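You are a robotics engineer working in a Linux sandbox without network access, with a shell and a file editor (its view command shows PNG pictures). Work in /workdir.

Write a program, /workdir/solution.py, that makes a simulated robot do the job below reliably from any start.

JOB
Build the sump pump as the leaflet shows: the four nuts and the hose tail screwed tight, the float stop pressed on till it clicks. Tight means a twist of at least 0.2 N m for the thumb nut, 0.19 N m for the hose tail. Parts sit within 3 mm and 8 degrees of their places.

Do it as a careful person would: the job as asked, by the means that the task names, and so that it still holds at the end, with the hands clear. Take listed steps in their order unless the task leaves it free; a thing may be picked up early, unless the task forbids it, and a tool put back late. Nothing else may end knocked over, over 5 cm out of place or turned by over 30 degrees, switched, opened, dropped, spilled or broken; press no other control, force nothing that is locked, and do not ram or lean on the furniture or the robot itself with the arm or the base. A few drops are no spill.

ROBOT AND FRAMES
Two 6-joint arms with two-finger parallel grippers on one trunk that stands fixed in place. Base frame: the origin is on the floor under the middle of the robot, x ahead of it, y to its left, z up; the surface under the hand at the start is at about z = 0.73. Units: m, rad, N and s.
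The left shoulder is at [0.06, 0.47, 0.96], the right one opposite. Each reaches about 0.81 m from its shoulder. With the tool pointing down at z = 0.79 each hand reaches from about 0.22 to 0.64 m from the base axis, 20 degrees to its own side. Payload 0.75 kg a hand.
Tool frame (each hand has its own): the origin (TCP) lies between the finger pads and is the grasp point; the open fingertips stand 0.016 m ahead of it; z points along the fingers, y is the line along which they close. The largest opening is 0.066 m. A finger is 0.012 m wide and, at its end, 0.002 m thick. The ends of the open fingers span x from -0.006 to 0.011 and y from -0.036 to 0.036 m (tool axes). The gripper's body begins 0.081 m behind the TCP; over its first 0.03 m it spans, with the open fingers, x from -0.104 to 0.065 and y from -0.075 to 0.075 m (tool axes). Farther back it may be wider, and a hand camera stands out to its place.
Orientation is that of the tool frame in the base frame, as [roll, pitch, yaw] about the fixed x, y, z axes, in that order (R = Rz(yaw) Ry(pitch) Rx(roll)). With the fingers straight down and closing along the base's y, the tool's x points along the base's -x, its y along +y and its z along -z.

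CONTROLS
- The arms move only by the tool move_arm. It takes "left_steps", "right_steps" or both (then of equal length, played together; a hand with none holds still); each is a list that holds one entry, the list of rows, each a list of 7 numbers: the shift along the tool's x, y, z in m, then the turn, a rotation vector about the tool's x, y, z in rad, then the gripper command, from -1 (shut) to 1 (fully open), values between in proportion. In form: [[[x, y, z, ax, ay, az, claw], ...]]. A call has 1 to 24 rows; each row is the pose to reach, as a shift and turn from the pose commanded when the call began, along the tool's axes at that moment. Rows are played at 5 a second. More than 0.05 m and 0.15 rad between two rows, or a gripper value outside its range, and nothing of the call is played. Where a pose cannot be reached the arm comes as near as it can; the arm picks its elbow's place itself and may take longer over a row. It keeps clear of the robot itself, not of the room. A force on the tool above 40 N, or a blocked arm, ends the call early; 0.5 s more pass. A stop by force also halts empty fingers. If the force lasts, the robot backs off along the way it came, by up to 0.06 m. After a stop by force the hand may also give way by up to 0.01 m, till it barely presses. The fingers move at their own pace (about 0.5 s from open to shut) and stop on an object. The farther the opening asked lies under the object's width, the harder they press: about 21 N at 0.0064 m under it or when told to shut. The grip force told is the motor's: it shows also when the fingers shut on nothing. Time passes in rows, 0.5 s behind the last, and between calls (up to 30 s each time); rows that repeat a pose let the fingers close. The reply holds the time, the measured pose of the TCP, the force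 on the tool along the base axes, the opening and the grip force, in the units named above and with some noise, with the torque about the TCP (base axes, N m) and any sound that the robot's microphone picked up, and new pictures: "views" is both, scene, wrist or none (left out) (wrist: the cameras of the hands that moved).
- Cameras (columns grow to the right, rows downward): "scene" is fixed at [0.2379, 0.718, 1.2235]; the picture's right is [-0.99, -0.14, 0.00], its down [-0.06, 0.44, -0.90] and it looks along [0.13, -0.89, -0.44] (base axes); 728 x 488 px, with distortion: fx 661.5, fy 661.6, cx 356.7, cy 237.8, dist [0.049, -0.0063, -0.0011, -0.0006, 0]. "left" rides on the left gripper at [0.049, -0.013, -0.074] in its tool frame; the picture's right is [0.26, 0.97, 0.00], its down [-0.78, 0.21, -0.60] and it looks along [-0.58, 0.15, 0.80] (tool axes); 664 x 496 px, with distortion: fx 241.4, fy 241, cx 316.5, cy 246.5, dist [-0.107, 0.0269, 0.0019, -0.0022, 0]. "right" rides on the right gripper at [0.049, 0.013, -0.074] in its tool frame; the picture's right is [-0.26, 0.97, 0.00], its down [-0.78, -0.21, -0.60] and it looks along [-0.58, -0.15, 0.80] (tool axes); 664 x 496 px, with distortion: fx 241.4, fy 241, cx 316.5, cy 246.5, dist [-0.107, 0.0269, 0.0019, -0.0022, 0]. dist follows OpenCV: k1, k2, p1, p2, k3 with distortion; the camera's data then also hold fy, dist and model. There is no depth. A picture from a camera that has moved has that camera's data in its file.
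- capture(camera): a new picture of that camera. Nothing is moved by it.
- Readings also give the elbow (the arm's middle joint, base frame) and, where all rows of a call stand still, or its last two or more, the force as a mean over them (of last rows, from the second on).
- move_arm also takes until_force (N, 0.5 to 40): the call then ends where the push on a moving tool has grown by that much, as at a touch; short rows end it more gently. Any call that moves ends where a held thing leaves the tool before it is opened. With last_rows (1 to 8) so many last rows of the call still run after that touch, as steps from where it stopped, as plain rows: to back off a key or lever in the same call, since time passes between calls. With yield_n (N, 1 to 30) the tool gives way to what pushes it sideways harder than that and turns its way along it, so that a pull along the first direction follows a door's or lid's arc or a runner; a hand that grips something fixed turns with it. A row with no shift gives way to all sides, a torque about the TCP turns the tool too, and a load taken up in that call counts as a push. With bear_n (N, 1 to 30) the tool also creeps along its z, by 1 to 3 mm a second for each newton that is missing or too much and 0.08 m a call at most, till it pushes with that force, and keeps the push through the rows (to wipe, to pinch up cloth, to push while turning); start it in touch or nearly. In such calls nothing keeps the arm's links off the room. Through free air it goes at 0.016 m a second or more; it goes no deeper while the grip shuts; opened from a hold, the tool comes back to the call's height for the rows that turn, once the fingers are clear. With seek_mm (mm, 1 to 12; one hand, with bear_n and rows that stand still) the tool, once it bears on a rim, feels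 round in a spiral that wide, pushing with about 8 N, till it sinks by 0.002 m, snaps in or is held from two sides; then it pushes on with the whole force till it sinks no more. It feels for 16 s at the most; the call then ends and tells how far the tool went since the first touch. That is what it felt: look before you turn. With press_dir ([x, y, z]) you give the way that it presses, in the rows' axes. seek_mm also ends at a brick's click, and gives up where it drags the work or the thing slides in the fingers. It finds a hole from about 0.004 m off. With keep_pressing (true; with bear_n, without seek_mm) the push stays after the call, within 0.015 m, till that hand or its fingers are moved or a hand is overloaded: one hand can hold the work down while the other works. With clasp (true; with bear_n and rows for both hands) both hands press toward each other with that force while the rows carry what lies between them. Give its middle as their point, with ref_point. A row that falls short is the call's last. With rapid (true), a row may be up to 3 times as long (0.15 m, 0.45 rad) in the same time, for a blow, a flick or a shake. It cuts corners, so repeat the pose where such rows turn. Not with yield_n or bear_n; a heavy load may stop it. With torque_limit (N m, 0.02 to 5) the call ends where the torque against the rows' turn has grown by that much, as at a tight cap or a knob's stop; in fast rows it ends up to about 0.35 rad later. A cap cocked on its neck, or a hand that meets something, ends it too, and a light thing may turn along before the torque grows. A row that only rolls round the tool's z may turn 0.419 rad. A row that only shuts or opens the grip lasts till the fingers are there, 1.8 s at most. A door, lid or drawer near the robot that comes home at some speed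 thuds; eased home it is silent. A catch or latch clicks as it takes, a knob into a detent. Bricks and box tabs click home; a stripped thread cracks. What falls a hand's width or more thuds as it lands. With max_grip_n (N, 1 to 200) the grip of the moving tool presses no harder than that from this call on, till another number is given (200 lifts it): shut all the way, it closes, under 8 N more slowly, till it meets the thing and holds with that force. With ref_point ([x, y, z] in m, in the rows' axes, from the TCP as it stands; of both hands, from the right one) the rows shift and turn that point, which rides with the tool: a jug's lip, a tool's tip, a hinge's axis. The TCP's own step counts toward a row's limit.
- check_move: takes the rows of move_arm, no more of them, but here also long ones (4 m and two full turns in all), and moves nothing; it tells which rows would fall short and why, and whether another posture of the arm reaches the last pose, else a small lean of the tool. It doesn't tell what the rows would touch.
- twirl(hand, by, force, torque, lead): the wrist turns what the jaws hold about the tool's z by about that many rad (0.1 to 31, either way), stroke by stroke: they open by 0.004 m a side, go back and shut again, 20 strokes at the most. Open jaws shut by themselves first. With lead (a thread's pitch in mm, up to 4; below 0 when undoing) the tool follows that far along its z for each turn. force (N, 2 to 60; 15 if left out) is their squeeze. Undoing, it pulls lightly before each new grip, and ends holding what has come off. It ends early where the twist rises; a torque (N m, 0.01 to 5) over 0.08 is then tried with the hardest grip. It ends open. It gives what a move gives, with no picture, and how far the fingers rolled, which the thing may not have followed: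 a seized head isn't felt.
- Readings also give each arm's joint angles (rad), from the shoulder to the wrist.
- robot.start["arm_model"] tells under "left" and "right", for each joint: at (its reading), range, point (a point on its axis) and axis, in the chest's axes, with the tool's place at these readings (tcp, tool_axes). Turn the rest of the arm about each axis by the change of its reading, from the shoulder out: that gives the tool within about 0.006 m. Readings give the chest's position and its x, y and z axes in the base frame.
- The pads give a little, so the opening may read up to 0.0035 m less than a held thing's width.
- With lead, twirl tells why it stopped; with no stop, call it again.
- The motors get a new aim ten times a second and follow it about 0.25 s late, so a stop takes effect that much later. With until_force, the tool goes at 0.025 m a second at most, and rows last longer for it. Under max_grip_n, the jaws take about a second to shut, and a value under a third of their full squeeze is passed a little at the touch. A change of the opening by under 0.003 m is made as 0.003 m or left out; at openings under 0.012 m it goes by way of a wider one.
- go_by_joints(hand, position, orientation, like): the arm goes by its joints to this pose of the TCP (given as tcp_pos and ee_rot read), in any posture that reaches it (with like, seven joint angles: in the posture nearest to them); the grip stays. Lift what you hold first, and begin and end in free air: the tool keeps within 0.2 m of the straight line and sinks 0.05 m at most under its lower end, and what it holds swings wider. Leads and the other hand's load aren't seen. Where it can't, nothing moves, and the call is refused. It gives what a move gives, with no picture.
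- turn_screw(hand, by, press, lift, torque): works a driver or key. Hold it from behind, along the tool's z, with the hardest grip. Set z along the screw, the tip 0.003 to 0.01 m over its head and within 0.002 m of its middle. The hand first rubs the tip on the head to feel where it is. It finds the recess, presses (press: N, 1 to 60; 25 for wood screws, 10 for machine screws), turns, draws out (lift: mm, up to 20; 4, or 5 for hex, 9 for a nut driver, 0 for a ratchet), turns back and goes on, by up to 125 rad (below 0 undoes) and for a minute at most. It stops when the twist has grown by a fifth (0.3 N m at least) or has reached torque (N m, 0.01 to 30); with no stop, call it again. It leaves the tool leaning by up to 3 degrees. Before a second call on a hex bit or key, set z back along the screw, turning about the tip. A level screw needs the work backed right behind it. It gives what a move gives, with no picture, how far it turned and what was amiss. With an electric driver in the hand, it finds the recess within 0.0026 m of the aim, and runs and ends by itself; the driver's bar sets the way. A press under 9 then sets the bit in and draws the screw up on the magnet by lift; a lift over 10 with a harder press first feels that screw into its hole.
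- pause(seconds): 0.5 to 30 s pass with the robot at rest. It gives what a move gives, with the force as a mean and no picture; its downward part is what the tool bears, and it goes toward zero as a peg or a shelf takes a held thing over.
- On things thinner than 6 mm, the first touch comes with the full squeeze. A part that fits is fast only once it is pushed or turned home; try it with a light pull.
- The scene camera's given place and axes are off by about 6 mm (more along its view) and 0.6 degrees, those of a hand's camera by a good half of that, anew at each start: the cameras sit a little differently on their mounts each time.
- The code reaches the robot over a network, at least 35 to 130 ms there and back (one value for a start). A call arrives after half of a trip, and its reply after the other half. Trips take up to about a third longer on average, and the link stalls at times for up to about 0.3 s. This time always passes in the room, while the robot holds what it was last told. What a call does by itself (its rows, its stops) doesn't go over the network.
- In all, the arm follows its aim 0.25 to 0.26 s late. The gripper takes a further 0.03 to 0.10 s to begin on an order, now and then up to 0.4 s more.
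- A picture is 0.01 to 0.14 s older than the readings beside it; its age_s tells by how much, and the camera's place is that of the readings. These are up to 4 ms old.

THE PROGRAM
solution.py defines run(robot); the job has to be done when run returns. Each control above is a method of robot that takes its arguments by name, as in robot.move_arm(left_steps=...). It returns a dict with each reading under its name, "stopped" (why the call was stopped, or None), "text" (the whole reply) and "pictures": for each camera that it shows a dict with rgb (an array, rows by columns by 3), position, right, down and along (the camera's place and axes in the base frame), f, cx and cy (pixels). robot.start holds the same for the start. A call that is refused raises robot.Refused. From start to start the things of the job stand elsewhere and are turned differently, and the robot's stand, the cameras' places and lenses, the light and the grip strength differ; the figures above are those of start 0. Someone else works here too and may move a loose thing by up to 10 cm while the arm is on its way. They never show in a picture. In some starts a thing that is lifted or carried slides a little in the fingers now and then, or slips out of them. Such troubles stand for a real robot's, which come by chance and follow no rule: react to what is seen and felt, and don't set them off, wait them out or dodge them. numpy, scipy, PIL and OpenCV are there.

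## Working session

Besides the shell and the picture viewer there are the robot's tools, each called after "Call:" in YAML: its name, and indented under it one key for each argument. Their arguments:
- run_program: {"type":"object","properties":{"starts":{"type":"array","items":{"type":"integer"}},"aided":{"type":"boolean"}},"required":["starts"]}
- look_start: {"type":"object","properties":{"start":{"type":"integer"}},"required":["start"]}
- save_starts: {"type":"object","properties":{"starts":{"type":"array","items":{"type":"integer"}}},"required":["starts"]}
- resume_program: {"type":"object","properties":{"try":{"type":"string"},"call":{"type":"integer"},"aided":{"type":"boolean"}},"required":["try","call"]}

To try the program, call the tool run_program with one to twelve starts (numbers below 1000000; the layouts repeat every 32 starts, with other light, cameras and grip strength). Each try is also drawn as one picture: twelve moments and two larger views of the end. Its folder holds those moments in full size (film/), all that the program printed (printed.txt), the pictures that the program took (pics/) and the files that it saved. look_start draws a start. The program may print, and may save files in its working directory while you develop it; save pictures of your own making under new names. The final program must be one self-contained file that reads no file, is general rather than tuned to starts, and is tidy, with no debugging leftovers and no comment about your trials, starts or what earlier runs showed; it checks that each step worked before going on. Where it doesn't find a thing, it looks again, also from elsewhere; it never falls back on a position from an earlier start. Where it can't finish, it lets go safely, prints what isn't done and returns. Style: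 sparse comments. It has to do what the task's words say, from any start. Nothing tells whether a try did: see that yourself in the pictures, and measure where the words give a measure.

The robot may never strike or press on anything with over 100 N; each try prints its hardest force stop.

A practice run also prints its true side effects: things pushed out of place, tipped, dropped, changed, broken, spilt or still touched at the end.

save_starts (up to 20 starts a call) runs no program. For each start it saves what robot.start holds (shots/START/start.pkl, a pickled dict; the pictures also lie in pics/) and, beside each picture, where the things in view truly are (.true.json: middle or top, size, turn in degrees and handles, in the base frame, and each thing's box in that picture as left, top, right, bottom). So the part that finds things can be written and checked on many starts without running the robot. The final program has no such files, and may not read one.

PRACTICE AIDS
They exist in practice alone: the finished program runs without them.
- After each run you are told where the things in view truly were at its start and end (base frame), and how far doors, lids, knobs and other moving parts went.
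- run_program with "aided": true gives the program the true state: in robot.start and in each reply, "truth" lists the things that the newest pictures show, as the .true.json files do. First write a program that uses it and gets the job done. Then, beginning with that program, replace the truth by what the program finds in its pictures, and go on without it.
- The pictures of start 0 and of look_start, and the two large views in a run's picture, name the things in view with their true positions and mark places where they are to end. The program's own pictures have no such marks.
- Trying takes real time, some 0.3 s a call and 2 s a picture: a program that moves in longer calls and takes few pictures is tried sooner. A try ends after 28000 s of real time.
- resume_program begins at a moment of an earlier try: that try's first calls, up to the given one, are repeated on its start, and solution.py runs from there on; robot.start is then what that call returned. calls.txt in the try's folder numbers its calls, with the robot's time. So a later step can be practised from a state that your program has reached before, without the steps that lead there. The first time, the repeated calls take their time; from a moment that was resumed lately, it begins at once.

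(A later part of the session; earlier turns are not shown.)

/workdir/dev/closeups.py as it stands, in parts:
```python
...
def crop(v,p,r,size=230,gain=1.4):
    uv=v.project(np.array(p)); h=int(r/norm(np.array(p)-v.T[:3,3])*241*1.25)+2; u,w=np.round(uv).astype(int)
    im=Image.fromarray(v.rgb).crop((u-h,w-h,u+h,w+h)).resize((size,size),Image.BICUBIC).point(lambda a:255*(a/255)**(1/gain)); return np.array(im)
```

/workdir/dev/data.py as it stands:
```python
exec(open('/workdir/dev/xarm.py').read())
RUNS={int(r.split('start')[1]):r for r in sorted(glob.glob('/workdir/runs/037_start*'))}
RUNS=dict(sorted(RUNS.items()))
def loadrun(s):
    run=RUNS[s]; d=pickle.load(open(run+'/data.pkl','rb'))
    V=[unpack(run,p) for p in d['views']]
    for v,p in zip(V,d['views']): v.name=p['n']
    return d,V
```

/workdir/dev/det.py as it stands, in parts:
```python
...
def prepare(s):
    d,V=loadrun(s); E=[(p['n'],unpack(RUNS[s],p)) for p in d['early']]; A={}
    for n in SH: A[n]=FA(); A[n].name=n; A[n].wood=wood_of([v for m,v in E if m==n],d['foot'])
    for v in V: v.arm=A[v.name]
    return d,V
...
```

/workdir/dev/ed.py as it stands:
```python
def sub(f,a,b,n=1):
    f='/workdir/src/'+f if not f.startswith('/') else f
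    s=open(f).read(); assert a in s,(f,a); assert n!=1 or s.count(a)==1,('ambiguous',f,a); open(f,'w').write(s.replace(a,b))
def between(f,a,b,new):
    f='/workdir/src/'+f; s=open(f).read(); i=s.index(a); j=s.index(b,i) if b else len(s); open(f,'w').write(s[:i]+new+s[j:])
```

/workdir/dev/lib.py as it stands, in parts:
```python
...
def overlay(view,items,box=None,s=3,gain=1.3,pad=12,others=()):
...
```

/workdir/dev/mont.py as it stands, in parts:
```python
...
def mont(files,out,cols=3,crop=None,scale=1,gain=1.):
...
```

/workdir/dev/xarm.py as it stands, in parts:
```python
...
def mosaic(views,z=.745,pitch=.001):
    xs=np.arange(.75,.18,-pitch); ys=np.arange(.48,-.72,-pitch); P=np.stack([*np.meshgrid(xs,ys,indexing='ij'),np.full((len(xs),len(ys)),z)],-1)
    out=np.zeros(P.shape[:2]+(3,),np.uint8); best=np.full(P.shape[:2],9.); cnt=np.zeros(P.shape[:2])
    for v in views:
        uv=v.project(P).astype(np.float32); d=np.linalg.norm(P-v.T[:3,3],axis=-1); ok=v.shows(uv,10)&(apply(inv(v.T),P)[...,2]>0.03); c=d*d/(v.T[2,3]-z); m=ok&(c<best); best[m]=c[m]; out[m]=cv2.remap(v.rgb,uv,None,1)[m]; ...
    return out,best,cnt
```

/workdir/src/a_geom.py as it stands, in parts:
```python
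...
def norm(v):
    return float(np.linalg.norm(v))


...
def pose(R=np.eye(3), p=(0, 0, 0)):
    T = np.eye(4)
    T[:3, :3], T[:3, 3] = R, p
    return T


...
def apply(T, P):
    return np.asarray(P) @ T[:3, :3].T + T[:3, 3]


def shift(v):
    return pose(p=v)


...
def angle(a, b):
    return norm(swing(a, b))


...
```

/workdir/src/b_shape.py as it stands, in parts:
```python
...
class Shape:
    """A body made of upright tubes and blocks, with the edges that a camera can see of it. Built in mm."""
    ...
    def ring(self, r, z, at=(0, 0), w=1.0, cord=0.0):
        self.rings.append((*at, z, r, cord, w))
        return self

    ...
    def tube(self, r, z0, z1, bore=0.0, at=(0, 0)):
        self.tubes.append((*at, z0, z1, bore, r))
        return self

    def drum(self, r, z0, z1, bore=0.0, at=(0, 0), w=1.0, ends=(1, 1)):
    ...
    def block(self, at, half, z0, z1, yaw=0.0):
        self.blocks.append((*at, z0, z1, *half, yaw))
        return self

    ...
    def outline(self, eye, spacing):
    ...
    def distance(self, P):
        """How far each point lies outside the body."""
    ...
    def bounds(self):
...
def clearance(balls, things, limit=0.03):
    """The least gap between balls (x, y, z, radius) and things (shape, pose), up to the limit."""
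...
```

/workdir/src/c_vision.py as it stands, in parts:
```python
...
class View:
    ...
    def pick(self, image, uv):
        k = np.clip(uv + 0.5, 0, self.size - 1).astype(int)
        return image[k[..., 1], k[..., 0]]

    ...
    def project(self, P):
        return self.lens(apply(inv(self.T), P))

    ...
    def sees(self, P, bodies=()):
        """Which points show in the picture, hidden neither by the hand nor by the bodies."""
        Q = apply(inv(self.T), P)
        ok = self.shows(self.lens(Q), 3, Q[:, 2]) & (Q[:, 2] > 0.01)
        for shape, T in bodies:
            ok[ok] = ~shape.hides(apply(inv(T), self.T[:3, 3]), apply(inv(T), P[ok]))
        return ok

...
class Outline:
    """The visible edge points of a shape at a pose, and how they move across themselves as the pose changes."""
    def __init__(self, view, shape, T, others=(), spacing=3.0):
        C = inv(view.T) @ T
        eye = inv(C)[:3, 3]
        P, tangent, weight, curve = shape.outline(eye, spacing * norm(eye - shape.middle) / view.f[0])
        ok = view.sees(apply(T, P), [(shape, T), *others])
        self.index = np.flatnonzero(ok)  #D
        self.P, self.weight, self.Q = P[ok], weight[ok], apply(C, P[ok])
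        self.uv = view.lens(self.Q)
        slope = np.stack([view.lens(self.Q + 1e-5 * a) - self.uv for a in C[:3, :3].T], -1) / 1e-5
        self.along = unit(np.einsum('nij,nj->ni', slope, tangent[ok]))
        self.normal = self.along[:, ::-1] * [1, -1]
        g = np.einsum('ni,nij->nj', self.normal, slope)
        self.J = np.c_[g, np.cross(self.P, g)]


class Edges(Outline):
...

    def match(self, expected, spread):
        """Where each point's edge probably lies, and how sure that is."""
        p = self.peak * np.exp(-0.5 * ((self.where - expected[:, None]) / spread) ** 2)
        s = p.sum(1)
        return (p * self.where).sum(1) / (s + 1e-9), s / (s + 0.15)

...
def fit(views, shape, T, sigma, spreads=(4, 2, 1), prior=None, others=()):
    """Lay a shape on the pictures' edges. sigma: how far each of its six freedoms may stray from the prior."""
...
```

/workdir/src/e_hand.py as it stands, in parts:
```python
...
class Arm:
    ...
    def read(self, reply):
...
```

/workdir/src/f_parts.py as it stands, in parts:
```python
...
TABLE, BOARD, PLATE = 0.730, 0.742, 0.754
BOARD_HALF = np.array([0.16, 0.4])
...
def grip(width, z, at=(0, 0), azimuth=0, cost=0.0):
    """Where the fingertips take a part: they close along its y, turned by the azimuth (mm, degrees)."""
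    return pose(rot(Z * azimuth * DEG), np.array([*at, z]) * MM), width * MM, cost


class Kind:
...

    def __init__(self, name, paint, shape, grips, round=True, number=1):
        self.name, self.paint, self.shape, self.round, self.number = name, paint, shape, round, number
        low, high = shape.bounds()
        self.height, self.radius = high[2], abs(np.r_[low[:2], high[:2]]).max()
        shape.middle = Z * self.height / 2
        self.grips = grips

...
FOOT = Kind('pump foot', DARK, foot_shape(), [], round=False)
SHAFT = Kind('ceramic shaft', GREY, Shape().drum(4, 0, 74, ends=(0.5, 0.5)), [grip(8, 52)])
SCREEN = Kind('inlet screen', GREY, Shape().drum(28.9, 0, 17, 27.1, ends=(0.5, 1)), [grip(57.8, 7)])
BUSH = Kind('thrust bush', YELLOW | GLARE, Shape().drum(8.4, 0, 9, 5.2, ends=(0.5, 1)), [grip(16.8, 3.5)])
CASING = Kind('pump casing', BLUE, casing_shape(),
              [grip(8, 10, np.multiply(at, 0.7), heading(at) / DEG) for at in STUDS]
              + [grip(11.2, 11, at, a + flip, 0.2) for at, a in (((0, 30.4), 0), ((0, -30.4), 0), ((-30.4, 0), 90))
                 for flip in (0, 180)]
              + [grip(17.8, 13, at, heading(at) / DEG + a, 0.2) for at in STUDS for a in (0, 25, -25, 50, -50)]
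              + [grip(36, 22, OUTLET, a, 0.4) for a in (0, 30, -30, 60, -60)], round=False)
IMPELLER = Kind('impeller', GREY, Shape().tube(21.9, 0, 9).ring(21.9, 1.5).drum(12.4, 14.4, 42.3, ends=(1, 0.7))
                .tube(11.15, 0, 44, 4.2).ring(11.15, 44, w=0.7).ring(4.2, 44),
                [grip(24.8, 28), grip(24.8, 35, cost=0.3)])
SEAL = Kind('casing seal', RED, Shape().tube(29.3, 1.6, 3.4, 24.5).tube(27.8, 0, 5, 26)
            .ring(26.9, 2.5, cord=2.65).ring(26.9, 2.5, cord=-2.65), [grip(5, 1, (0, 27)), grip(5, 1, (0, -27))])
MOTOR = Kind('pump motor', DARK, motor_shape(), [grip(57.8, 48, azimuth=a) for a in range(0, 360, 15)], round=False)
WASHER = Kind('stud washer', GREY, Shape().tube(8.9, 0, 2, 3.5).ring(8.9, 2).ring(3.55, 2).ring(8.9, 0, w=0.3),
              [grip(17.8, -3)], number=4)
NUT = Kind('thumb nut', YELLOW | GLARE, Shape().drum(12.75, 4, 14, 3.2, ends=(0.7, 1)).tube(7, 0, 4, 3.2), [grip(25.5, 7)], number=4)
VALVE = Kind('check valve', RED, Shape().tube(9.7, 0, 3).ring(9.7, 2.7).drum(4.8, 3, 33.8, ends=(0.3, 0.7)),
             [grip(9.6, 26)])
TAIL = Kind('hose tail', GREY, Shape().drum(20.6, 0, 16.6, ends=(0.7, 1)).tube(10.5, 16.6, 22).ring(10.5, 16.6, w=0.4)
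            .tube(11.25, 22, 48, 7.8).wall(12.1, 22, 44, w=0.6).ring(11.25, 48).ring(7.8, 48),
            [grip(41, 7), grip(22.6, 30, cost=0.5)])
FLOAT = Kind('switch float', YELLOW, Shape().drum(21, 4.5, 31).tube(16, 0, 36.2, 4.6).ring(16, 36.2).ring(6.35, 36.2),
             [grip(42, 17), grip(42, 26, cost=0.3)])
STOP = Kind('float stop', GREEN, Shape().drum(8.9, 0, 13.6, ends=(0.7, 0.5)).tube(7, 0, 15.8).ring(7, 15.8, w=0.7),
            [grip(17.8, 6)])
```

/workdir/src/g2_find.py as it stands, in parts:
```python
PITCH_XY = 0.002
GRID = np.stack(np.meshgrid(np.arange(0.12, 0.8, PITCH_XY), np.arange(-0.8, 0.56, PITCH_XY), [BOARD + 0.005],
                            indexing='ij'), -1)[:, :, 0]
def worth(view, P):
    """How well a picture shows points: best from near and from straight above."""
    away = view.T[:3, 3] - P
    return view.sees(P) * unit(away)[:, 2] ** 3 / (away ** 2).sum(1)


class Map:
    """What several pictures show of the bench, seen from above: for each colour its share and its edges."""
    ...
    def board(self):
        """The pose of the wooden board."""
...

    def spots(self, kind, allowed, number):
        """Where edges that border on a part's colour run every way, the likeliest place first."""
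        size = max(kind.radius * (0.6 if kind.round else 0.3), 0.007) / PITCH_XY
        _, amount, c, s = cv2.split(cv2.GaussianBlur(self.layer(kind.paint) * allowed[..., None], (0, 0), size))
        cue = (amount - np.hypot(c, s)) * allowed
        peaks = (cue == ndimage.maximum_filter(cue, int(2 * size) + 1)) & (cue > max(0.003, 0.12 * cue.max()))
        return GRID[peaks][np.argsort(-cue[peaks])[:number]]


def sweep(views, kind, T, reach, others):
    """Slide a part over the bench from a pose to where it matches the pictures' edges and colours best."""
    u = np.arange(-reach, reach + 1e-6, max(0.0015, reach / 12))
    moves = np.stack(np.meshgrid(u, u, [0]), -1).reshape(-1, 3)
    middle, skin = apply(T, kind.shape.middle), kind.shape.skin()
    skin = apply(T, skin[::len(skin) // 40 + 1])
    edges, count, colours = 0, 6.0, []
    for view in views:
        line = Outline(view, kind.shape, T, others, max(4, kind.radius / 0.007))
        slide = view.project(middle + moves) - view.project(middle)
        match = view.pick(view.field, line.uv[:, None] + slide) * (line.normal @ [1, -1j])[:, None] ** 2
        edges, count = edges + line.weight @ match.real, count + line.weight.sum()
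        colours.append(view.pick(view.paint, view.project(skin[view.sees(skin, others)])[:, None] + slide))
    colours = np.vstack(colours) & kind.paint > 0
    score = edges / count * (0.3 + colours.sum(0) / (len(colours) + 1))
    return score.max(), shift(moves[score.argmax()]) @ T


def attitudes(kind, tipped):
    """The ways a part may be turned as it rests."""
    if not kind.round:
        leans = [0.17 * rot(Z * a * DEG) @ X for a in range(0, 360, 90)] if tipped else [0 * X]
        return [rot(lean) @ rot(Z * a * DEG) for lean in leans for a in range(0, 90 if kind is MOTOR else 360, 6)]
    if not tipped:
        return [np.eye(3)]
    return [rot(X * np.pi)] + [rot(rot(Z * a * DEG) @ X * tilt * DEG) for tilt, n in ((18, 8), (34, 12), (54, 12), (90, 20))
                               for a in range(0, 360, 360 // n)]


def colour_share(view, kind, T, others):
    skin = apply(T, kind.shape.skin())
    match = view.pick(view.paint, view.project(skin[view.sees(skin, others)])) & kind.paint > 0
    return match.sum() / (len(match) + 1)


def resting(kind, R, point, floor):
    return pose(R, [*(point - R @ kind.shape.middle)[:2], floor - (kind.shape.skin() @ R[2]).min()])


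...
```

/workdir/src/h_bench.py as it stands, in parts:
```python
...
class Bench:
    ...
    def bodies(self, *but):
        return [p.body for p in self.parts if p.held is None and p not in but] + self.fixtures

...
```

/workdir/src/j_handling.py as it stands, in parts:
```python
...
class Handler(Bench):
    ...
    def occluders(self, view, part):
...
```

View /tmp/m.png

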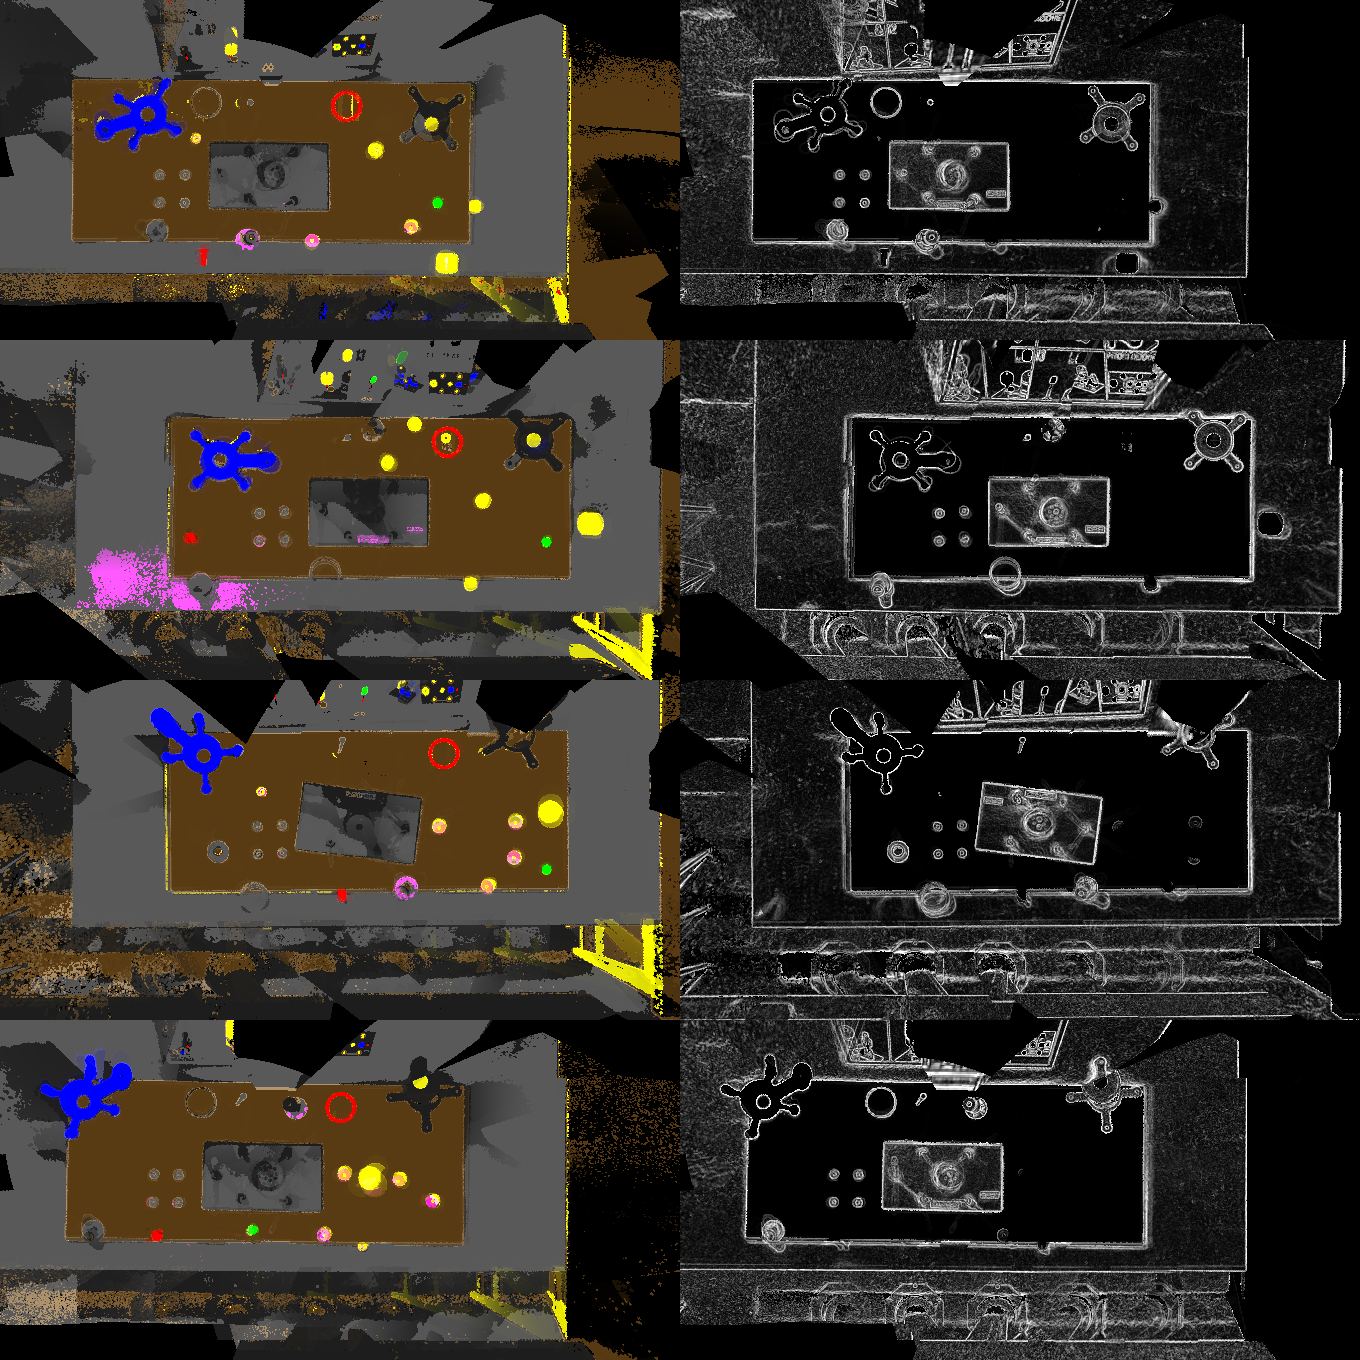

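```bash
cd /workdir; export OMP_NUM_THREADS=1 OPENBLAS_NUM_THREADS=1; python3 - <<'E'
exec(open('/workdir/dev/ed.py').read())
sub('c_vision.py',"slope = np.stack([view.lens","self.slope = slope = np.stack([view.lens")
between('g2_find.py','def sweep(','def attitudes','''def sweep(views, kind, T, reach, others):
    """Slide a part over the bench from a pose to where it matches the pictures' edges and colours best."""
    u = np.linspace(-reach, reach, 2 * int(min(reach / 0.0016, 16)) + 1)
    moves = np.stack(np.meshgrid(u, u, [0]), -1).reshape(-1, 3)
    middle, skin = apply(T, kind.shape.middle), kind.shape.skin()
    skin = apply(T, skin[::len(skin) // 30 + 1])
    edges, count, colours = 0, 6.0, []
    for view in views:
        line = Outline(view, kind.shape, T, others, max(4, kind.radius / 0.005))
        along = view.pick(view.field, line.uv[:, None] + moves @ T[:3, :3] @ line.slope.transpose(0, 2, 1))
        edges = edges + (line.weight * (line.normal @ [1, -1j]) ** 2 @ along).real
        count += line.weight.sum()
        slide = view.project(middle + moves) - view.project(middle)
        colours.append(view.pick(view.paint, view.project(skin[view.sees(skin, others)])[:, None] + slide))
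    colours = np.vstack(colours) & kind.paint > 0
    score = edges / count * (0.3 + colours.sum(0) / (len(colours) + 1))
    return score.max(), shift(moves[score.argmax()]) @ T


''')
between('g2_find.py','def match(',None,'''def occluders(views, kind, point, bodies):
    """The bodies that may hide something of a part near a point."""
    def between(eye, shape, T):
        lo, hi = shape.bounds()
        c = apply(T, (lo + hi) / 2)
        u = np.clip((c - eye) @ (point - eye) / norm(point - eye) ** 2, 0, 1)
        return norm(eye + u * (point - eye) - c) < norm(hi - lo) / 2 + 1.2 * kind.radius + kind.height / 2
    return [body for body in bodies if any(between(v.T[:3, 3], *body) for v in views)]


def beyond(board, P):
    """How far points lie outside the board's outline."""
    return (abs(apply(inv(board), P)[..., :2]) - BOARD_HALF).max(-1)


def match(views, kind, point, board, bodies, reach, tipped):
    """The pose near a point that explains the pictures best, with its score."""
    worths = np.array([worth(v, point + 0.7 * kind.radius * np.vstack([X, -X, Y, -Y])).mean() for v in views])
    views = [views[k] for k in np.argsort(-worths)[:3] if worths[k] > 0.12 * worths.max()]
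    others, out = occluders(views, kind, point, bodies), beyond(board, point)
    floors = [TABLE] * int(out > -0.6 * kind.radius - reach) + [BOARD] * int(out < reach)
    rests = [(R, floor) for R in attitudes(kind, tipped) for floor in floors[:1 if 0.1 < R[2, 2] < 0.999 else 2]]
    if kind.rack and not tipped and out < 0:
        rests.append((np.eye(3), BOARD + kind.rack[0]))
    options = [sweep(views, kind, resting(kind, R, point, floor), reach, others) for R, floor in rests if views]
    options.sort(key=lambda o: -o[0])
    best, lean = (0, None), 0.12 if tipped else 0.015
    for _, T in [o for o in options[:3] if o[0] > max(0.8 * options[0][0], 0.1)]:
        sigma = [0.002] * 3 + [lean, lean, 0.01 if kind.round else 0.1]
        T = fit(views, kind.shape, T, sigma, (2.5, 1.5, 1.5), None, others).T
        fits = [fit([v], kind.shape, T, [0.001] * 3 + [0.01] * 3, (1.5, 1), None, others) for v in views]
        support = sum(f.count * f.score * min(1, 0.3 + colour_share(v, kind, f.T, others)) for f, v in zip(fits, views))
        if overlap(kind, T, others) < 0.006:
            best = max(best, (support / sum(f.count + 2 for f in fits) - 0.03 * tipped, T), key=lambda o: o[0])
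    return best


def overlap(kind, T, bodies):
    skin = apply(T, kind.shape.skin())
    return -clearance(np.c_[skin, np.zeros(len(skin))], bodies, 0)


def find(views, chart, board, kind, number, bodies, margin=0.065):
    """Poses of up to so many parts of a kind that are not among the bodies, with their scores."""
    local = apply(inv(board), GRID)
    allowed = (beyond(board, GRID) < margin) & (local[..., 0] > -BOARD_HALF[0] - 0.062)
    allowed &= (local[..., 0] < BOARD_HALF[0] + 0.008) | (abs(local[..., 1]) > 0.25)
    for shape, T in bodies:
        lo, hi = shape.bounds()
        near = np.linalg.norm(GRID - apply(T, (lo + hi) / 2), axis=-1) < norm(hi - lo) / 2 + 0.01
        for height in (0, 0.008):
            allowed[near] &= shape.distance(apply(inv(T), GRID[near] + Z * height)) > 0.005
    options = []
    for spot in chart.spots(kind, allowed, 3 * number + 6):
        eye = max(views, key=lambda v: worth(v, spot[None])[0]).T[:3, 3]
        point = spot + (eye - spot) * min(kind.height * 0.4, 0.05 if kind is SHAFT else 0.012) / (eye[2] - spot[2])
        reach = 0.008 + 0.25 * kind.radius + 0.15 * kind.height
        options.append([*match(views, kind, point, board, bodies, reach, False), point, reach])
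    sure = sorted((o[0] for o in options), reverse=True)[number - 1:number] > [0.68]
    for rank, o in enumerate(options):
        if (rank < number + 2 and not sure) or (o[0] > 0.4 and beyond(board, o[2]) > -0.6 * kind.radius):
            o[:2] = max(o[:2], match(views, kind, o[2], board, bodies, o[3], True), key=lambda m: m[0])
    log(' options', kind.name, np.array([o[0] for o in options]) * 100)  #D
    found = []
    for score, T, *_ in sorted(options, key=lambda o: -o[0]):
        if score > 0.4 and all(norm(apply(T, kind.shape.middle) - apply(F, kind.shape.middle)) > min(kind.height, 0.014) + 0.003 for _, F in found):
            found.append((score, T))
    return found[:number]
''')
sub('f_parts.py',"round=True, number=1):","round=True, number=1, rack=None):")
sub('f_parts.py',"self.grips = grips","self.grips, self.rack = grips, rack")
sub('f_parts.py',"[grip(8, 52)])","[grip(8, 52)],\n             rack=(0.0002, Shape().tube(10.7, 0, 11.3, 4.4)))")
sub('f_parts.py',"grip(5, 1, (0, -27))])","grip(5, 1, (0, -27))],\n            rack=(0.010, Shape().block((0, 17), (28, 5), -10, 0).block((0, -17), (28, 5), -10, 0)))")
sub('f_parts.py',"[grip(17.8, -3)], number=4)","[grip(17.8, -3)], number=4, rack=(0.008, Shape().tube(5.5, -8, 0).tube(2.7, 0, 4)))")
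E
cat > dev/det2.py <<'E'
_n=__name__; __name__='x'; exec(open('/workdir/dev/det.py').read())
OUT=[]
def log(*a): OUT.append(' '.join(np.array2string(x,precision=0,max_line_width=300).replace('.','') if isinstance(x,np.ndarray) else str(x) for x in a))
ORDER=[CASING,MOTOR,FLOAT,SEAL,VALVE,STOP,NUT,IMPELLER,SCREEN,WASHER,TAIL,BUSH,SHAFT]
def plan_image(V,parts,B):
    im=Image.fromarray(mosaic(V)[0]).point(lambda v:255*(v/255)**.75); d=ImageDraw.Draw(im)
    for k,sc,T in parts:
        for p in apply(T,k.shape.outline(apply(inv(T),T[:3,3]+Z*3),.003)[0]): d.point(((.48-p[1])*1e3,(.75-p[0])*1e3),fill=(0,255,255))
        p=T[:3,3]; d.text(((.48-p[1])*1e3+10,(.75-p[0])*1e3+8),f'{k.name.split()[-1]} {sc*100:.0f} {angle(T[:3,2],Z)/DEG:.0f}',fill=(0,0,0))
    c=(.48-B[1,3])*1e3; r=(.75-B[0,3])*1e3
    return np.array(im.crop((int(c-470),int(r-230),int(c+470),int(r+230))))
for s in map(int,sys.argv[1:]):
    d,V=prepare(s); t0=time.time(); m=Map(V); B=m.board(); bodies=[(FOOT.shape,d['foot'])]; parts=[]; OUT.clear(); bad=[]
    for k in ORDER:
        t=time.time(); F=find(V,m,B,k,k.number,bodies); r=[]
        tr=[t for t in d['things'] if t['name']==('stop' if k is STOP else k.name)]
        for sc,T in F:
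            bodies.append((k.shape,T)); parts.append((k,sc,T)); lo,hi=k.shape.bounds(); c=apply(T,(lo+hi)/2); u=min(tr,key=lambda t:norm(c-t['centre'])) if tr else None
            tl=angle(T[:3,2],Z)/DEG
            r.append(f"{sc*100:.0f}:"+(f"{((c-u['centre'])*1e3).round().astype(int).tolist()} {tl:.0f}/{u['tilt']}" if u and (norm(c-u['centre'])<.02 or k.number==1) else f'?{tl:.0f}'))
            if u and norm(c-u['centre'])<.02 and abs(tl-u['tilt'])>10: bad.append(k.name+' tilt '+r[-1])
        for u in tr:
            if not any(norm(apply(T,sum(k.shape.bounds())/2)-u['centre'])<.012 for _,T in F): bad.append(k.name+' MISSED')
        if len(F)<k.number: bad.append(k.name+' few')
        OUT[-1]+=f' {time.time()-t:.1f}s '+' '.join(r)
    open(f'/tmp/det{s}.txt','w').write('\n'.join(OUT)+'\n'); print('start',s,f'{time.time()-t0:.0f}s','min',min((round(p[1],2),p[0].name) for p in parts),bad,flush=True)
    Image.fromarray(plan_image(V,parts,B)).save(f'/tmp/det{s}.png')
E
(python3 dev/det2.py 4 > /tmp/a.txt 2>&1 & python3 dev/det2.py 5 >/tmp/b.txt 2>&1; wait); cat /tmp/a.txt /tmp/det4.txt /tmp/b.txt /tmp/det5.txt
```

```text
start 4 23s min (np.float64(0.47), 'inlet screen') ['switch float MISSED', 'inlet screen MISSED', 'ceramic shaft MISSED', 'ceramic shaft few']
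 options pump casing [76] 3.8s 76:[-3, -5, 0] 1/0
 options pump motor [ 0 71 72 71  0  0  0  0  0] 6.8s 72:[-10, -3, 2] 0/0
 options switch float [58  0  0  0  0  0] 1.5s 58:[-12, -3, 0] 93/90
 options casing seal [79  0] 0.2s 79:[-7, -4, 0] 0/0
 options check valve [56 64  0] 0.7s 64:[-5, -2, 0] 101/99
 options float stop [64] 0.4s 64:?179
 options thumb nut [21 72 72 72 72 68  0] 1.0s 72:[-7, -4, -2] 0/0 72:[-8, -4, 1] 0/0 72:?0 68:?32
 options impeller [43 79  0  0  0  0  0  0  0] 0.9s 79:[-5, -3, -1] 1/0
 options inlet screen [47 21 29 15  0 17  0  0  0] 2.5s 47:[-273, 89, 11] 96/0
 options stud washer [22 23 20 74 74 72 73  0  0  0  0  0  0  0  0  0  0  0] 0.4s 74:[-4, -4, 0] 0/0 74:[-4, -4, 0] 0/0 73:[-4, -4, 0] 0/0 72:[-4, -3, -1] 0/0
 options hose tail [71  0  0  0  0  0  0  0  0] 0.9s 71:?0
 options thrust bush [65] 0.6s 65:[-4, -4, 0] 0/0
 options ceramic shaft [37 31 37  0 10 17  0  0  0] 1.7s 
start 5 40s min (np.float64(0.43), 'hose tail') ['switch float MISSED', 'switch float few', 'impeller MISSED', 'impeller few', 'stud washer MISSED', 'ceramic shaft MISSED']
 options pump casing [58] 11.3s 58:[3, -6, -9] 1/0
 options pump motor [64 64 66 64  0  0  0  0  0] 11.8s 66:[-1, -6, -2] 1/0
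 options switch float [39  0  0  0 17  0] 1.4s 
 options casing seal [75  0] 0.2s 75:[1, -5, -1] 1/0
 options check valve [50] 0.4s 50:[2, -2, -2] 0/0
 options float stop [49] 0.3s 49:?0
 options thumb nut [36 35 36 67 70 66 66 60] 2.4s 70:[2, -6, 1] 0/0 67:?0 66:[3, -5, 2] 0/0 60:?32
 options impeller [29 23 38  0  0  0  0  0  0] 2.0s 
 options inlet screen [23 63 62  0 16 19 12  0  0] 2.4s 63:[2, -3, 0] 1/0
 options stud washer [39 33 39 55 46 45  0 44 61  0  0 20  0  0  0  9  0  0] 1.8s 61:[4, -3, 2] 0/0 55:[1, 1, -4] 0/0 46:?96 45:[0, -2, 0] 0/0
 options hose tail [43 31 31  0  0  0  0  0  0] 1.9s 43:?22
 options thrust bush [48 54 46 24 56 25] 0.9s 56:[1, -5, 0] 0/0
 options ceramic shaft [17 48  0  0 14 14 41  0  0] 1.3s 48:[-276, -434, -50] 96/0
```

```bash
cd /workdir; export OMP_NUM_THREADS=1 OPENBLAS_NUM_THREADS=1; cat > /tmp/t.py <<'E'
__name__='x'; exec(open('/workdir/dev/det.py').read())
ims=[]
for s in (5,4):
    d,V=prepare(s); print(s)
    for t in d['things']:
        k=KINDS.get(t['name'])
        if k in(None,FOOT,CASING,MOTOR) or t['tilt']>3: continue
        T=pose(np.eye(3),np.array(t['centre'])-Z*t['size'][2]/2); p=np.array(t['centre']); w=[worth(v,p[None])[0] for v in V]; r=[]
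        for i in np.argsort(w)[::-1][:3]:
            v=V[i]; sc,T1=sweep([v],k,T,.012,[]); f=fit([v],k.shape,T1,[.002,.002,.0003,.01,.01,.01],(1.5,1,1))
            r.append(f'{v.name[0]}{i} w{w[i]:.0f} {sc:.2f} {f.score:.2f} c{colour_share(v,k,f.T,[]):.1f} {((f.p-T[:3,3])[:2]*1e3).round().astype(int)}')
            if k in(SHAFT,SCREEN,IMPELLER,VALVE) or (k is WASHER and len(ims)%15==12): ims.append(overlay(v,[(k.shape,f.T)],s=230))
        print('  ',k.name[-8:].ljust(8),' | '.join(r))
mont(ims,'/tmp/m.png',6)
E
python3 /tmp/t.py
```

```text
5
   t screen r8 w16 0.51 0.66 c0.9 [ 3 -3] | r7 w11 0.53 0.70 c0.9 [ 2 -1] | l3 w4 0.39 0.55 c0.8 [-4 -4]
   ic shaft r6 w22 0.30 0.66 c0.6 [ 2 -6] | l5 w3 0.35 0.56 c0.9 [ -4 -12] | r8 w1 0.26 0.51 c0.9 [10 -9]
   ust bush r11 w16 0.60 0.79 c1.0 [ 1 -5] | r6 w3 0.24 0.47 c0.8 [-1 -6] | r7 w2 0.27 0.55 c0.8 [-2 -6]
   impeller r6 w14 0.30 0.66 c0.5 [ 1 -6] | r10 w4 0.49 0.70 c0.9 [ 6 -5] | l5 w2 0.25 0.64 c0.7 [-5  1]
   ing seal r11 w18 0.79 0.83 c1.0 [ 1 -5] | r6 w3 0.71 0.73 c1.0 [-1 -6] | r7 w2 0.72 0.71 c1.0 [-2 -6]
   d washer r7 w12 0.45 0.85 c1.0 [ 4 -3] | l4 w9 0.49 0.75 c1.0 [-2 -3] | r6 w7 0.44 0.79 c1.0 [ 3 -2]
   d washer l4 w13 0.51 0.80 c1.0 [-1 -3] | l5 w7 0.46 0.77 c1.0 [1 2] | r6 w5 0.49 0.73 c0.9 [ 3 -2]
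   d washer l4 w9 0.54 0.80 c1.0 [-2 -2] | r8 w8 0.54 0.76 c1.0 [ 5 -3] | l3 w6 0.39 0.70 c1.0 [-3 -6]
   d washer l4 w13 0.48 0.82 c1.0 [-1 -2] | l3 w9 0.49 0.75 c1.0 [-2 -6] | r8 w6 0.48 0.78 c1.0 [ 6 -2]
   ck valve l4 w15 0.48 0.71 c1.0 [ 2 -3] | l3 w10 0.34 0.59 c0.8 [-1 -8] | l1 w8 0.50 0.71 c1.0 [ 2 -1]
   humb nut r11 w11 0.50 0.64 c1.0 [ 3 -3] | r6 w10 0.56 0.73 c1.0 [ 1 -5] | r10 w8 0.52 0.71 c1.0 [ 4 -5]
   humb nut r11 w15 0.61 0.72 c1.0 [ 3 -5] | r10 w5 0.54 0.75 c1.0 [ 3 -7] | r7 w3 0.44 0.75 c0.9 [-1 -7]
4
   t screen l5 w17 0.47 0.75 c0.9 [-4 -4] | l4 w7 0.30 0.57 c0.6 [-4 -4] | l1 w3 0.41 0.53 c0.6 [-4 -3]Traceback (most recent call last):
  File "/tmp/t.py", line 12, in <module>
    if k in(SHAFT,SCREEN,IMPELLER,VALVE) or (k is WASHER and len(ims)%15==12): ims.append(overlay(v,[(k.shape,f.T)],s=230))
                                                                                          ~~~~~~~^^^^^^^^^^^^^^^^^^^^^^^^^
  File "<string>", line 17, in overlay
  File "/workdir/dev/mont.py", line 15, in zoom
    i=(Image.open(f).convert('RGB') if isinstance(f,str) else Image.fromarray(f)).crop(box); i=i.resize((i.width*s,i.height*s),Image.BICUBIC).point(lambda v:255*(v/255)**(1/gain))
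    raise ValueError(msg)
ValueError: Coordinate 'right' is less than 'left'
```

View /tmp/m.png

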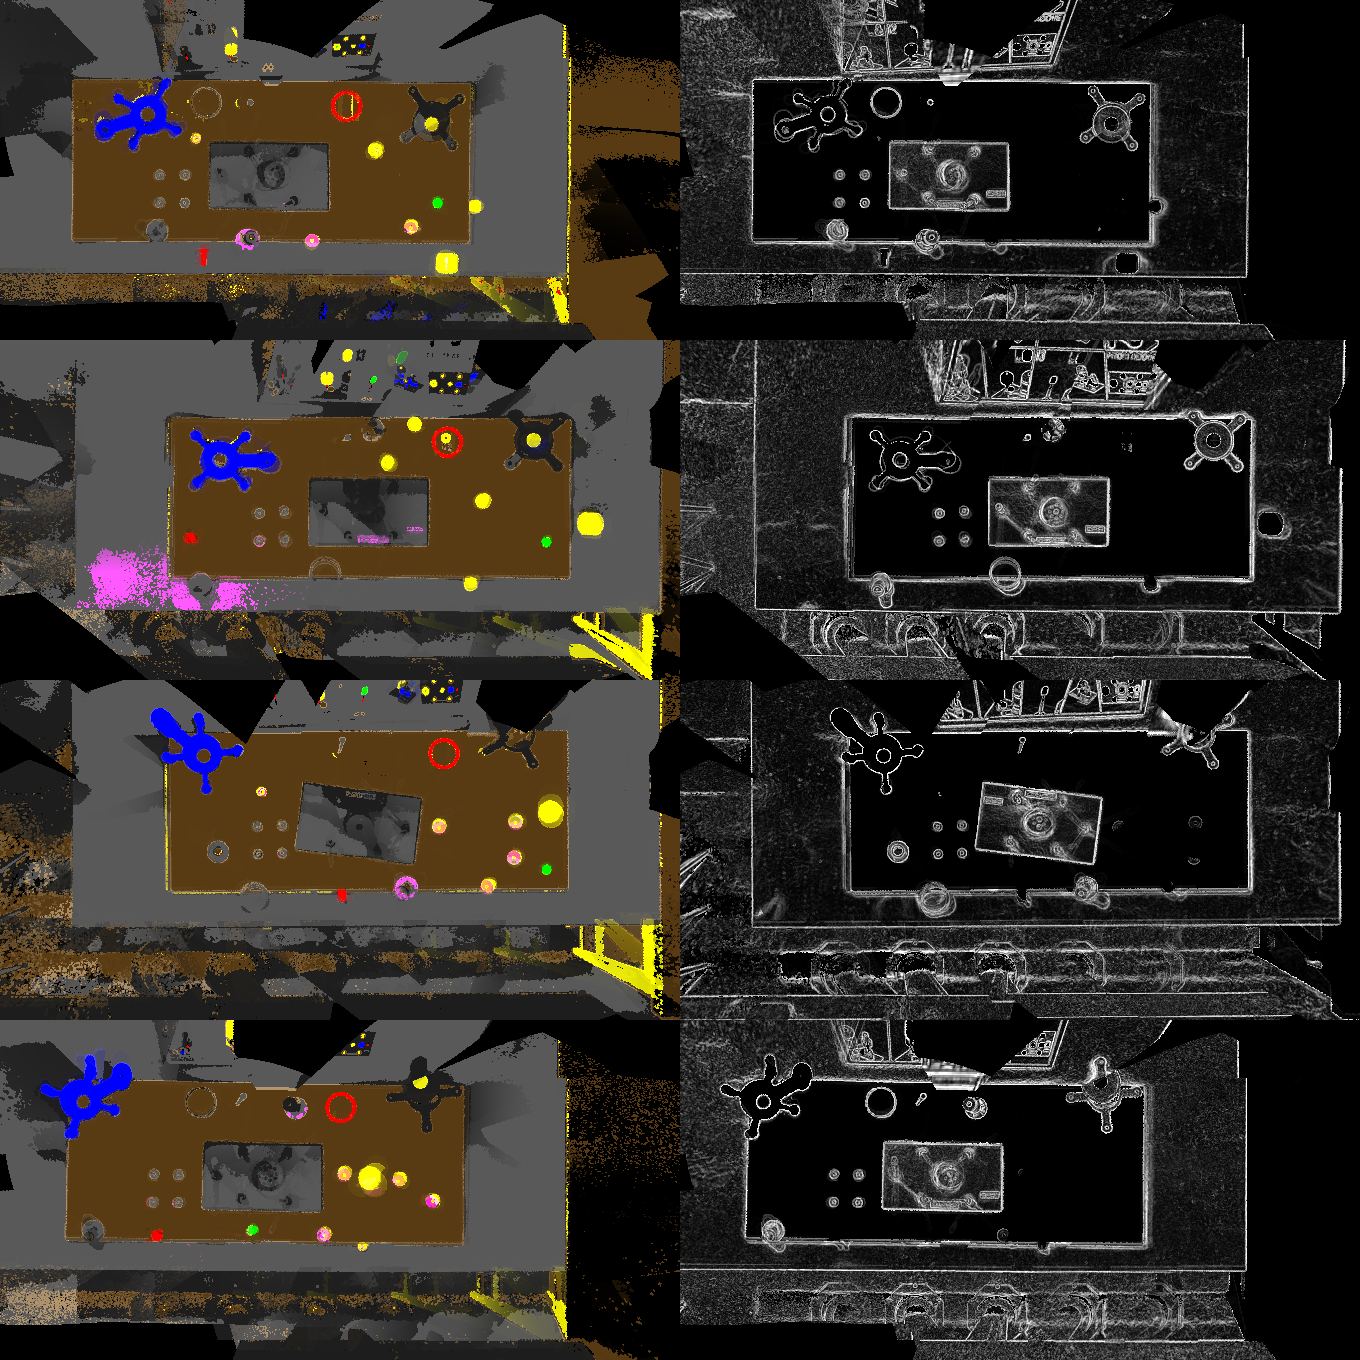

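```bash
cd /workdir; export OMP_NUM_THREADS=1 OPENBLAS_NUM_THREADS=1; python3 - <<'E'
exec(open('/workdir/dev/ed.py').read())
between('g2_find.py','    def spots(',None,'''    def spots(self, kind, allowed):
        """Where edges that border on a part's colour run every way, the likeliest place first."""
        r = int(min(kind.radius + 0.003, 0.04) / PITCH_XY)
        disc = cv2.getStructuringElement(cv2.MORPH_ELLIPSE, (2 * r + 1, 2 * r + 1)) / np.float32(np.pi * r * r)
        layer = cv2.GaussianBlur(self.layer(kind.paint) * allowed[..., None], (0, 0), 1 + r / 6)
        share, amount, c, s = cv2.split(cv2.filter2D(layer, -1, disc))
        cue = (amount - np.hypot(c, s)) * (1 if kind.round else share) * allowed
        peaks = (cue == ndimage.maximum_filter(cue, r + 3)) & (cue > max(0.002, 0.1 * cue.max()))
        return GRID[peaks][np.argsort(-cue[peaks])]


def sweep(views, kind, T, reach, others):
    """Slide a part over the bench to where it matches edges and colours best: its score, and its pose in each view.

    The first view leads; the others may disagree with it by some millimetres.
    """
    n = int(min(reach / 0.0016, 13))
    u = np.linspace(-reach, reach, 2 * n + 1)
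    moves = np.stack(np.meshgrid(u, u, [0]), -1).reshape(-1, 3)
    middle, skin = apply(T, kind.shape.middle), kind.shape.skin()
    skin = apply(T, skin[::len(skin) // 24 + 1])
    scores, counts = [], []
    for view in views:
        line = Outline(view, kind.shape, T, others, max(4, kind.radius / 0.005))
        field = view.pick(view.field, line.uv[:, None] + moves @ T[:3, :3] @ line.slope.transpose(0, 2, 1))
        edges = (line.weight * (line.normal @ [1, -1j]) ** 2 @ field).real
        slide = view.project(middle + moves) - view.project(middle)
        colours = view.pick(view.paint, view.project(skin[view.sees(skin, others)])[:, None] + slide) & kind.paint > 0
        scores.append(edges * (0.3 + colours.sum(0) / (len(colours) + 1)))
        counts.append(line.weight.sum() + 3)
    size = 2 * int(0.006 * n / reach) + 1
    total = scores[0] + sum(ndimage.maximum_filter(s.reshape(len(u), -1), size).ravel() for s in scores[1:])
    near = abs(moves - moves[total.argmax()]).max(1) < 0.0061
    return total.max() / sum(counts), [shift(moves[np.where(near, s, -9).argmax()]) @ T for s in scores]


def attitudes(kind, tipped):
    """The ways a part may be turned as it rests."""
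    if not kind.round:
        return [rot(Z * a * DEG) for a in range(0, 90 if kind is MOTOR else 360, 6)]
    if not tipped:
        return [np.eye(3)]
    leans = (18, 8), (35, 12), (55, 12), (90, 20), (180, 1 - kind.two_way)
    return [rot(rot(Z * 2 * np.pi * k / n) @ X * tilt * DEG) for tilt, n in leans for k in range(n)]


def colour_share(view, kind, T, others):
    skin = apply(T, kind.shape.skin())
    match = view.pick(view.paint, view.project(skin[view.sees(skin, others)])) & kind.paint > 0
    return match.sum() / (len(match) + 1)


def resting(kind, R, point, floor):
    centre = kind.shape.middle if kind.round else 0 * Z
    return pose(R, [*(point - R @ centre)[:2], floor - (kind.shape.skin() @ R[2]).min()])


def occluders(views, kind, point, bodies):
    """The bodies that may hide something of a part near a point."""
    def between(eye, shape, T):
        lo, hi = shape.bounds()
        c = apply(T, (lo + hi) / 2)
        u = np.clip((c - eye) @ (point - eye) / norm(point - eye) ** 2, 0, 1)
        return norm(eye + u * (point - eye) - c) < norm(hi - lo) / 2 + 1.2 * kind.radius + kind.height / 2
    return [body for body in bodies if any(between(v.T[:3, 3], *body) for v in views)]


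def beyond(board, P):
    """How far points lie outside the board's outline."""
    return (abs(apply(inv(board), P)[..., :2]) - BOARD_HALF).max(-1)


def overlap(kind, T, bodies):
    skin = apply(T, kind.shape.skin())
    return -clearance(np.c_[skin, np.zeros(len(skin))], bodies, 0)


def match(views, kind, point, board, bodies, reach, tipped):
    """The pose near a point that explains the pictures best, with its score."""
    around = point + 0.7 * kind.radius * np.vstack([X, -X, Y, -Y])
    worths = np.array([worth(v, around).mean() for v in views])
    views = [views[k] for k in np.argsort(-worths)[:3 if kind.round else 2] if worths[k] > 0.12 * worths.max()]
    others, out = occluders(views, kind, point, bodies), beyond(board, point)
    edge = -0.6 * kind.radius - 0.01 < out < 0.6 * kind.radius + 0.01
    floors = [TABLE, BOARD] if edge and kind.round else [TABLE if out > 0.015 else BOARD]
    rests = [(R, floor) for R in attitudes(kind, tipped) for floor in floors[:1 if 0.1 < R[2, 2] < 0.999 else 2]]
    if kind.rack and not tipped and out < 0:
        rests.append((np.eye(3), BOARD + kind.rack[0]))
    options = [sweep(views, kind, resting(kind, R, point, floor), reach, others) for R, floor in rests if views]
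    options.sort(key=lambda o: -o[0])
    best, lean = (0, None), 0.1 if tipped or (edge and not kind.round) else 0.015
    for _, poses in [o for o in options[:4 if tipped else 2] if o[0] > max(0.8 * options[0][0], 0.1)]:
        sigma = [0.002] * 3 + [lean, lean, 0.01 if kind.round else 0.1]
        fits = [fit(views[:1], kind.shape, poses[0], sigma, (2.5, 1.5, 1) if kind.round else (6, 4, 2.5, 1.5, 1), None, others)]
        T = fits[0].T
        fits += [fit([v], kind.shape, P @ inv(poses[0]) @ T, [0.002] * 3 + [0.02] * 3, (2, 1.5, 1), None, others)
                 for v, P in zip(views[1:], poses[1:])]
        support = sum(f.count * f.score * min(1, 0.4 + colour_share(v, kind, f.T, others)) for f, v in zip(fits, views))
        score = support / sum(f.count + 1 for f in fits) - tipped * (0.03 if T[2, 2] > -0.5 else 0.06)
        if score > best[0] and overlap(kind, T, others) < 0.006:
            best = score, T
    return best


def find(views, chart, board, kind, number, bodies, margin=0.065):
    """Poses of up to so many parts of a kind that are not among the bodies, with their scores."""
    local = apply(inv(board), GRID)
    allowed = (beyond(board, GRID) < margin) & (local[..., 0] > -BOARD_HALF[0] - 0.062)
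    allowed &= (local[..., 0] < BOARD_HALF[0] + 0.008) | (abs(local[..., 1]) > 0.25)
    for shape, T in bodies:
        lo, hi = shape.bounds()
        near = np.linalg.norm(GRID - apply(T, (lo + hi) / 2), axis=-1) < norm(hi - lo) / 2 + 0.01
        for height in (0, 0.008):
            allowed[near] &= shape.distance(apply(inv(T), GRID[near] + Z * height)) > 0.005
    found, reach = [], 0.008 + 0.25 * kind.radius + 0.15 * kind.height

    def apart(point, others, share=1.0):
        return all(norm((point - apply(T, kind.shape.middle))[:2]) > share * kind.radius + 0.004 for _, T in others)

    spots = chart.spots(kind, allowed)[:3 * number + 7]
    for tipped, (rank, spot) in itertools.product((False, True), enumerate(spots)):
        eye = max(views, key=lambda v: worth(v, spot[None])[0]).T[:3, 3]
        point = spot + (eye - spot) * min(kind.height * 0.7, 0.05 if kind is SHAFT else 0.01) / (eye[2] - spot[2])
        sure = [f for f in found if f[0] > 0.64]
        doubt = tipped and beyond(board, point) > -0.6 * kind.radius - 0.005 and not apart(point, found[:number])
        if doubt or (len(sure) < number and apart(point, sure) and not (tipped and rank > 2 * number + 1)):
            score, T = match(views, kind, point, board, bodies, reach, tipped) if kind.round or not tipped else (0, None)
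            log('    spot', rank, tipped, point[:2] * 1e3, round(score, 2))  #D
            options, found = sorted(found + [(score, T)] * (score > 0.4), key=lambda f: -f[0]), []
            for option in options:
                found += [option] * apart(apply(option[1], kind.shape.middle), found, 0.8)
    return found[:number]
''')
sub('g2_find.py',"found += [option] * apart(apply(option[1], kind.shape.middle), found, 0.8)","if apart(apply(option[1], kind.shape.middle), found, 0.8):\n                    found.append(option)")
sub('g2_find.py',"[(score, T)] * (score > 0.4)","[(score, T)] * int(score > 0.4)")
sub('f_parts.py',"number=1, rack=None):","number=1, rack=None, two_way=False):")
sub('f_parts.py',"self.grips, self.rack = grips, rack","self.grips, self.rack, self.two_way = grips, rack, two_way")
sub('f_parts.py',"[grip(8, 52)],\n","[grip(8, 52)], two_way=True,\n")
sub('f_parts.py',"[grip(57.8, 7)])","[grip(57.8, 7)], two_way=True)")
sub('f_parts.py',"[grip(16.8, 3.5)])","[grip(16.8, 3.5)], two_way=True)")
sub('f_parts.py',"grip(5, 1, (0, -27))],","grip(5, 1, (0, -27))], two_way=True,")
sub('f_parts.py',"number=4, rack=(0.008","number=4, two_way=True, rack=(0.008")
sub('f_parts.py',".tube(7, 0, 4, 3.2)",".drum(7, 0, 4, 3.2, ends=(1, 0))")
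sub('f_parts.py',".ring(7, 15.8, w=0.7)",".ring(7, 15.8, w=0.7).ring(3.3, 0)")
s=open('dev/det2.py').read().replace("OUT[-1]+=f' {time.time()-t:.1f}s '+' '.join(r)","OUT.append(f'{k.name} {time.time()-t:.1f}s '+' '.join(r))").replace("round(p[1],2)","round(float(p[1]),2)"); open('dev/det2.py','w').write(s)
E
(python3 dev/det2.py 1 4 8 13 15 23 > /tmp/a.txt 2>&1 & python3 dev/det2.py 5 11 14 18 24 27 >/tmp/b.txt 2>&1; wait); cat /tmp/a.txt /tmp/b.txt; grep -v spot /tmp/det5.txt
```

```text
start 1 9s min (0.41, 'ceramic shaft') ['stud washer MISSED', 'ceramic shaft MISSED']
start 4 12s min (0.42, 'ceramic shaft') ['ceramic shaft tilt 42:[-5, -15, -1] 16/0', 'ceramic shaft MISSED']
start 8 9s min (0.57, 'float stop') ['thrust bush tilt 80:[-4, -1, -9] 15/0', 'ceramic shaft MISSED', 'ceramic shaft few']
start 13 8s min (0.59, 'inlet screen') []
start 15 13s min (0.44, 'ceramic shaft') ['pump casing MISSED', 'ceramic shaft MISSED']
start 23 12s min (0.47, 'ceramic shaft') ['pump casing MISSED', 'inlet screen MISSED', 'inlet screen few', 'ceramic shaft MISSED']
start 5 14s min (0.52, 'float stop') []
start 11 12s min (0.41, 'ceramic shaft') ['ceramic shaft MISSED']
start 14 10s min (0.61, 'thumb nut') []
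start 18 9s min (0.41, 'ceramic shaft') ['check valve tilt 64:[0, 6, 10] 54/99', 'ceramic shaft MISSED']
start 24 10s min (0.6, 'pump motor') ['inlet screen MISSED', 'inlet screen few', 'thrust bush MISSED', 'thrust bush few']
start 27 13s min (0.49, 'ceramic shaft') ['pump casing MISSED', 'inlet screen MISSED', 'ceramic shaft MISSED']
pump casing 1.2s 75:[0, -1, -3] 0/0
pump motor 0.4s 66:[0, -6, 0] 1/0
switch float 2.0s 56:[-1, -5, -4] 93/90
casing seal 0.1s 80:[1, -5, 1] 0/0
check valve 0.1s 64:[2, -3, 0] 0/0
float stop 0.3s 52:?0
thumb nut 1.4s 72:[3, -5, -1] 0/0 69:?0 69:[3, -3, 0] 0/0 59:?35
impeller 0.3s 67:[1, -6, 0] 0/0
inlet screen 1.0s 65:[2, -3, 2] 0/0
stud washer 0.4s 77:[4, -2, 0] 0/0 76:[-1, -2, 0] 0/0 75:[-1, -3, -1] 0/0 73:[-2, -2, 0] 0/0
hose tail 2.7s 59:?23
thrust bush 0.8s 64:[1, -5, 0] 0/0
ceramic shaft 1.5s 63:[2, -6, 0] 1/0
```

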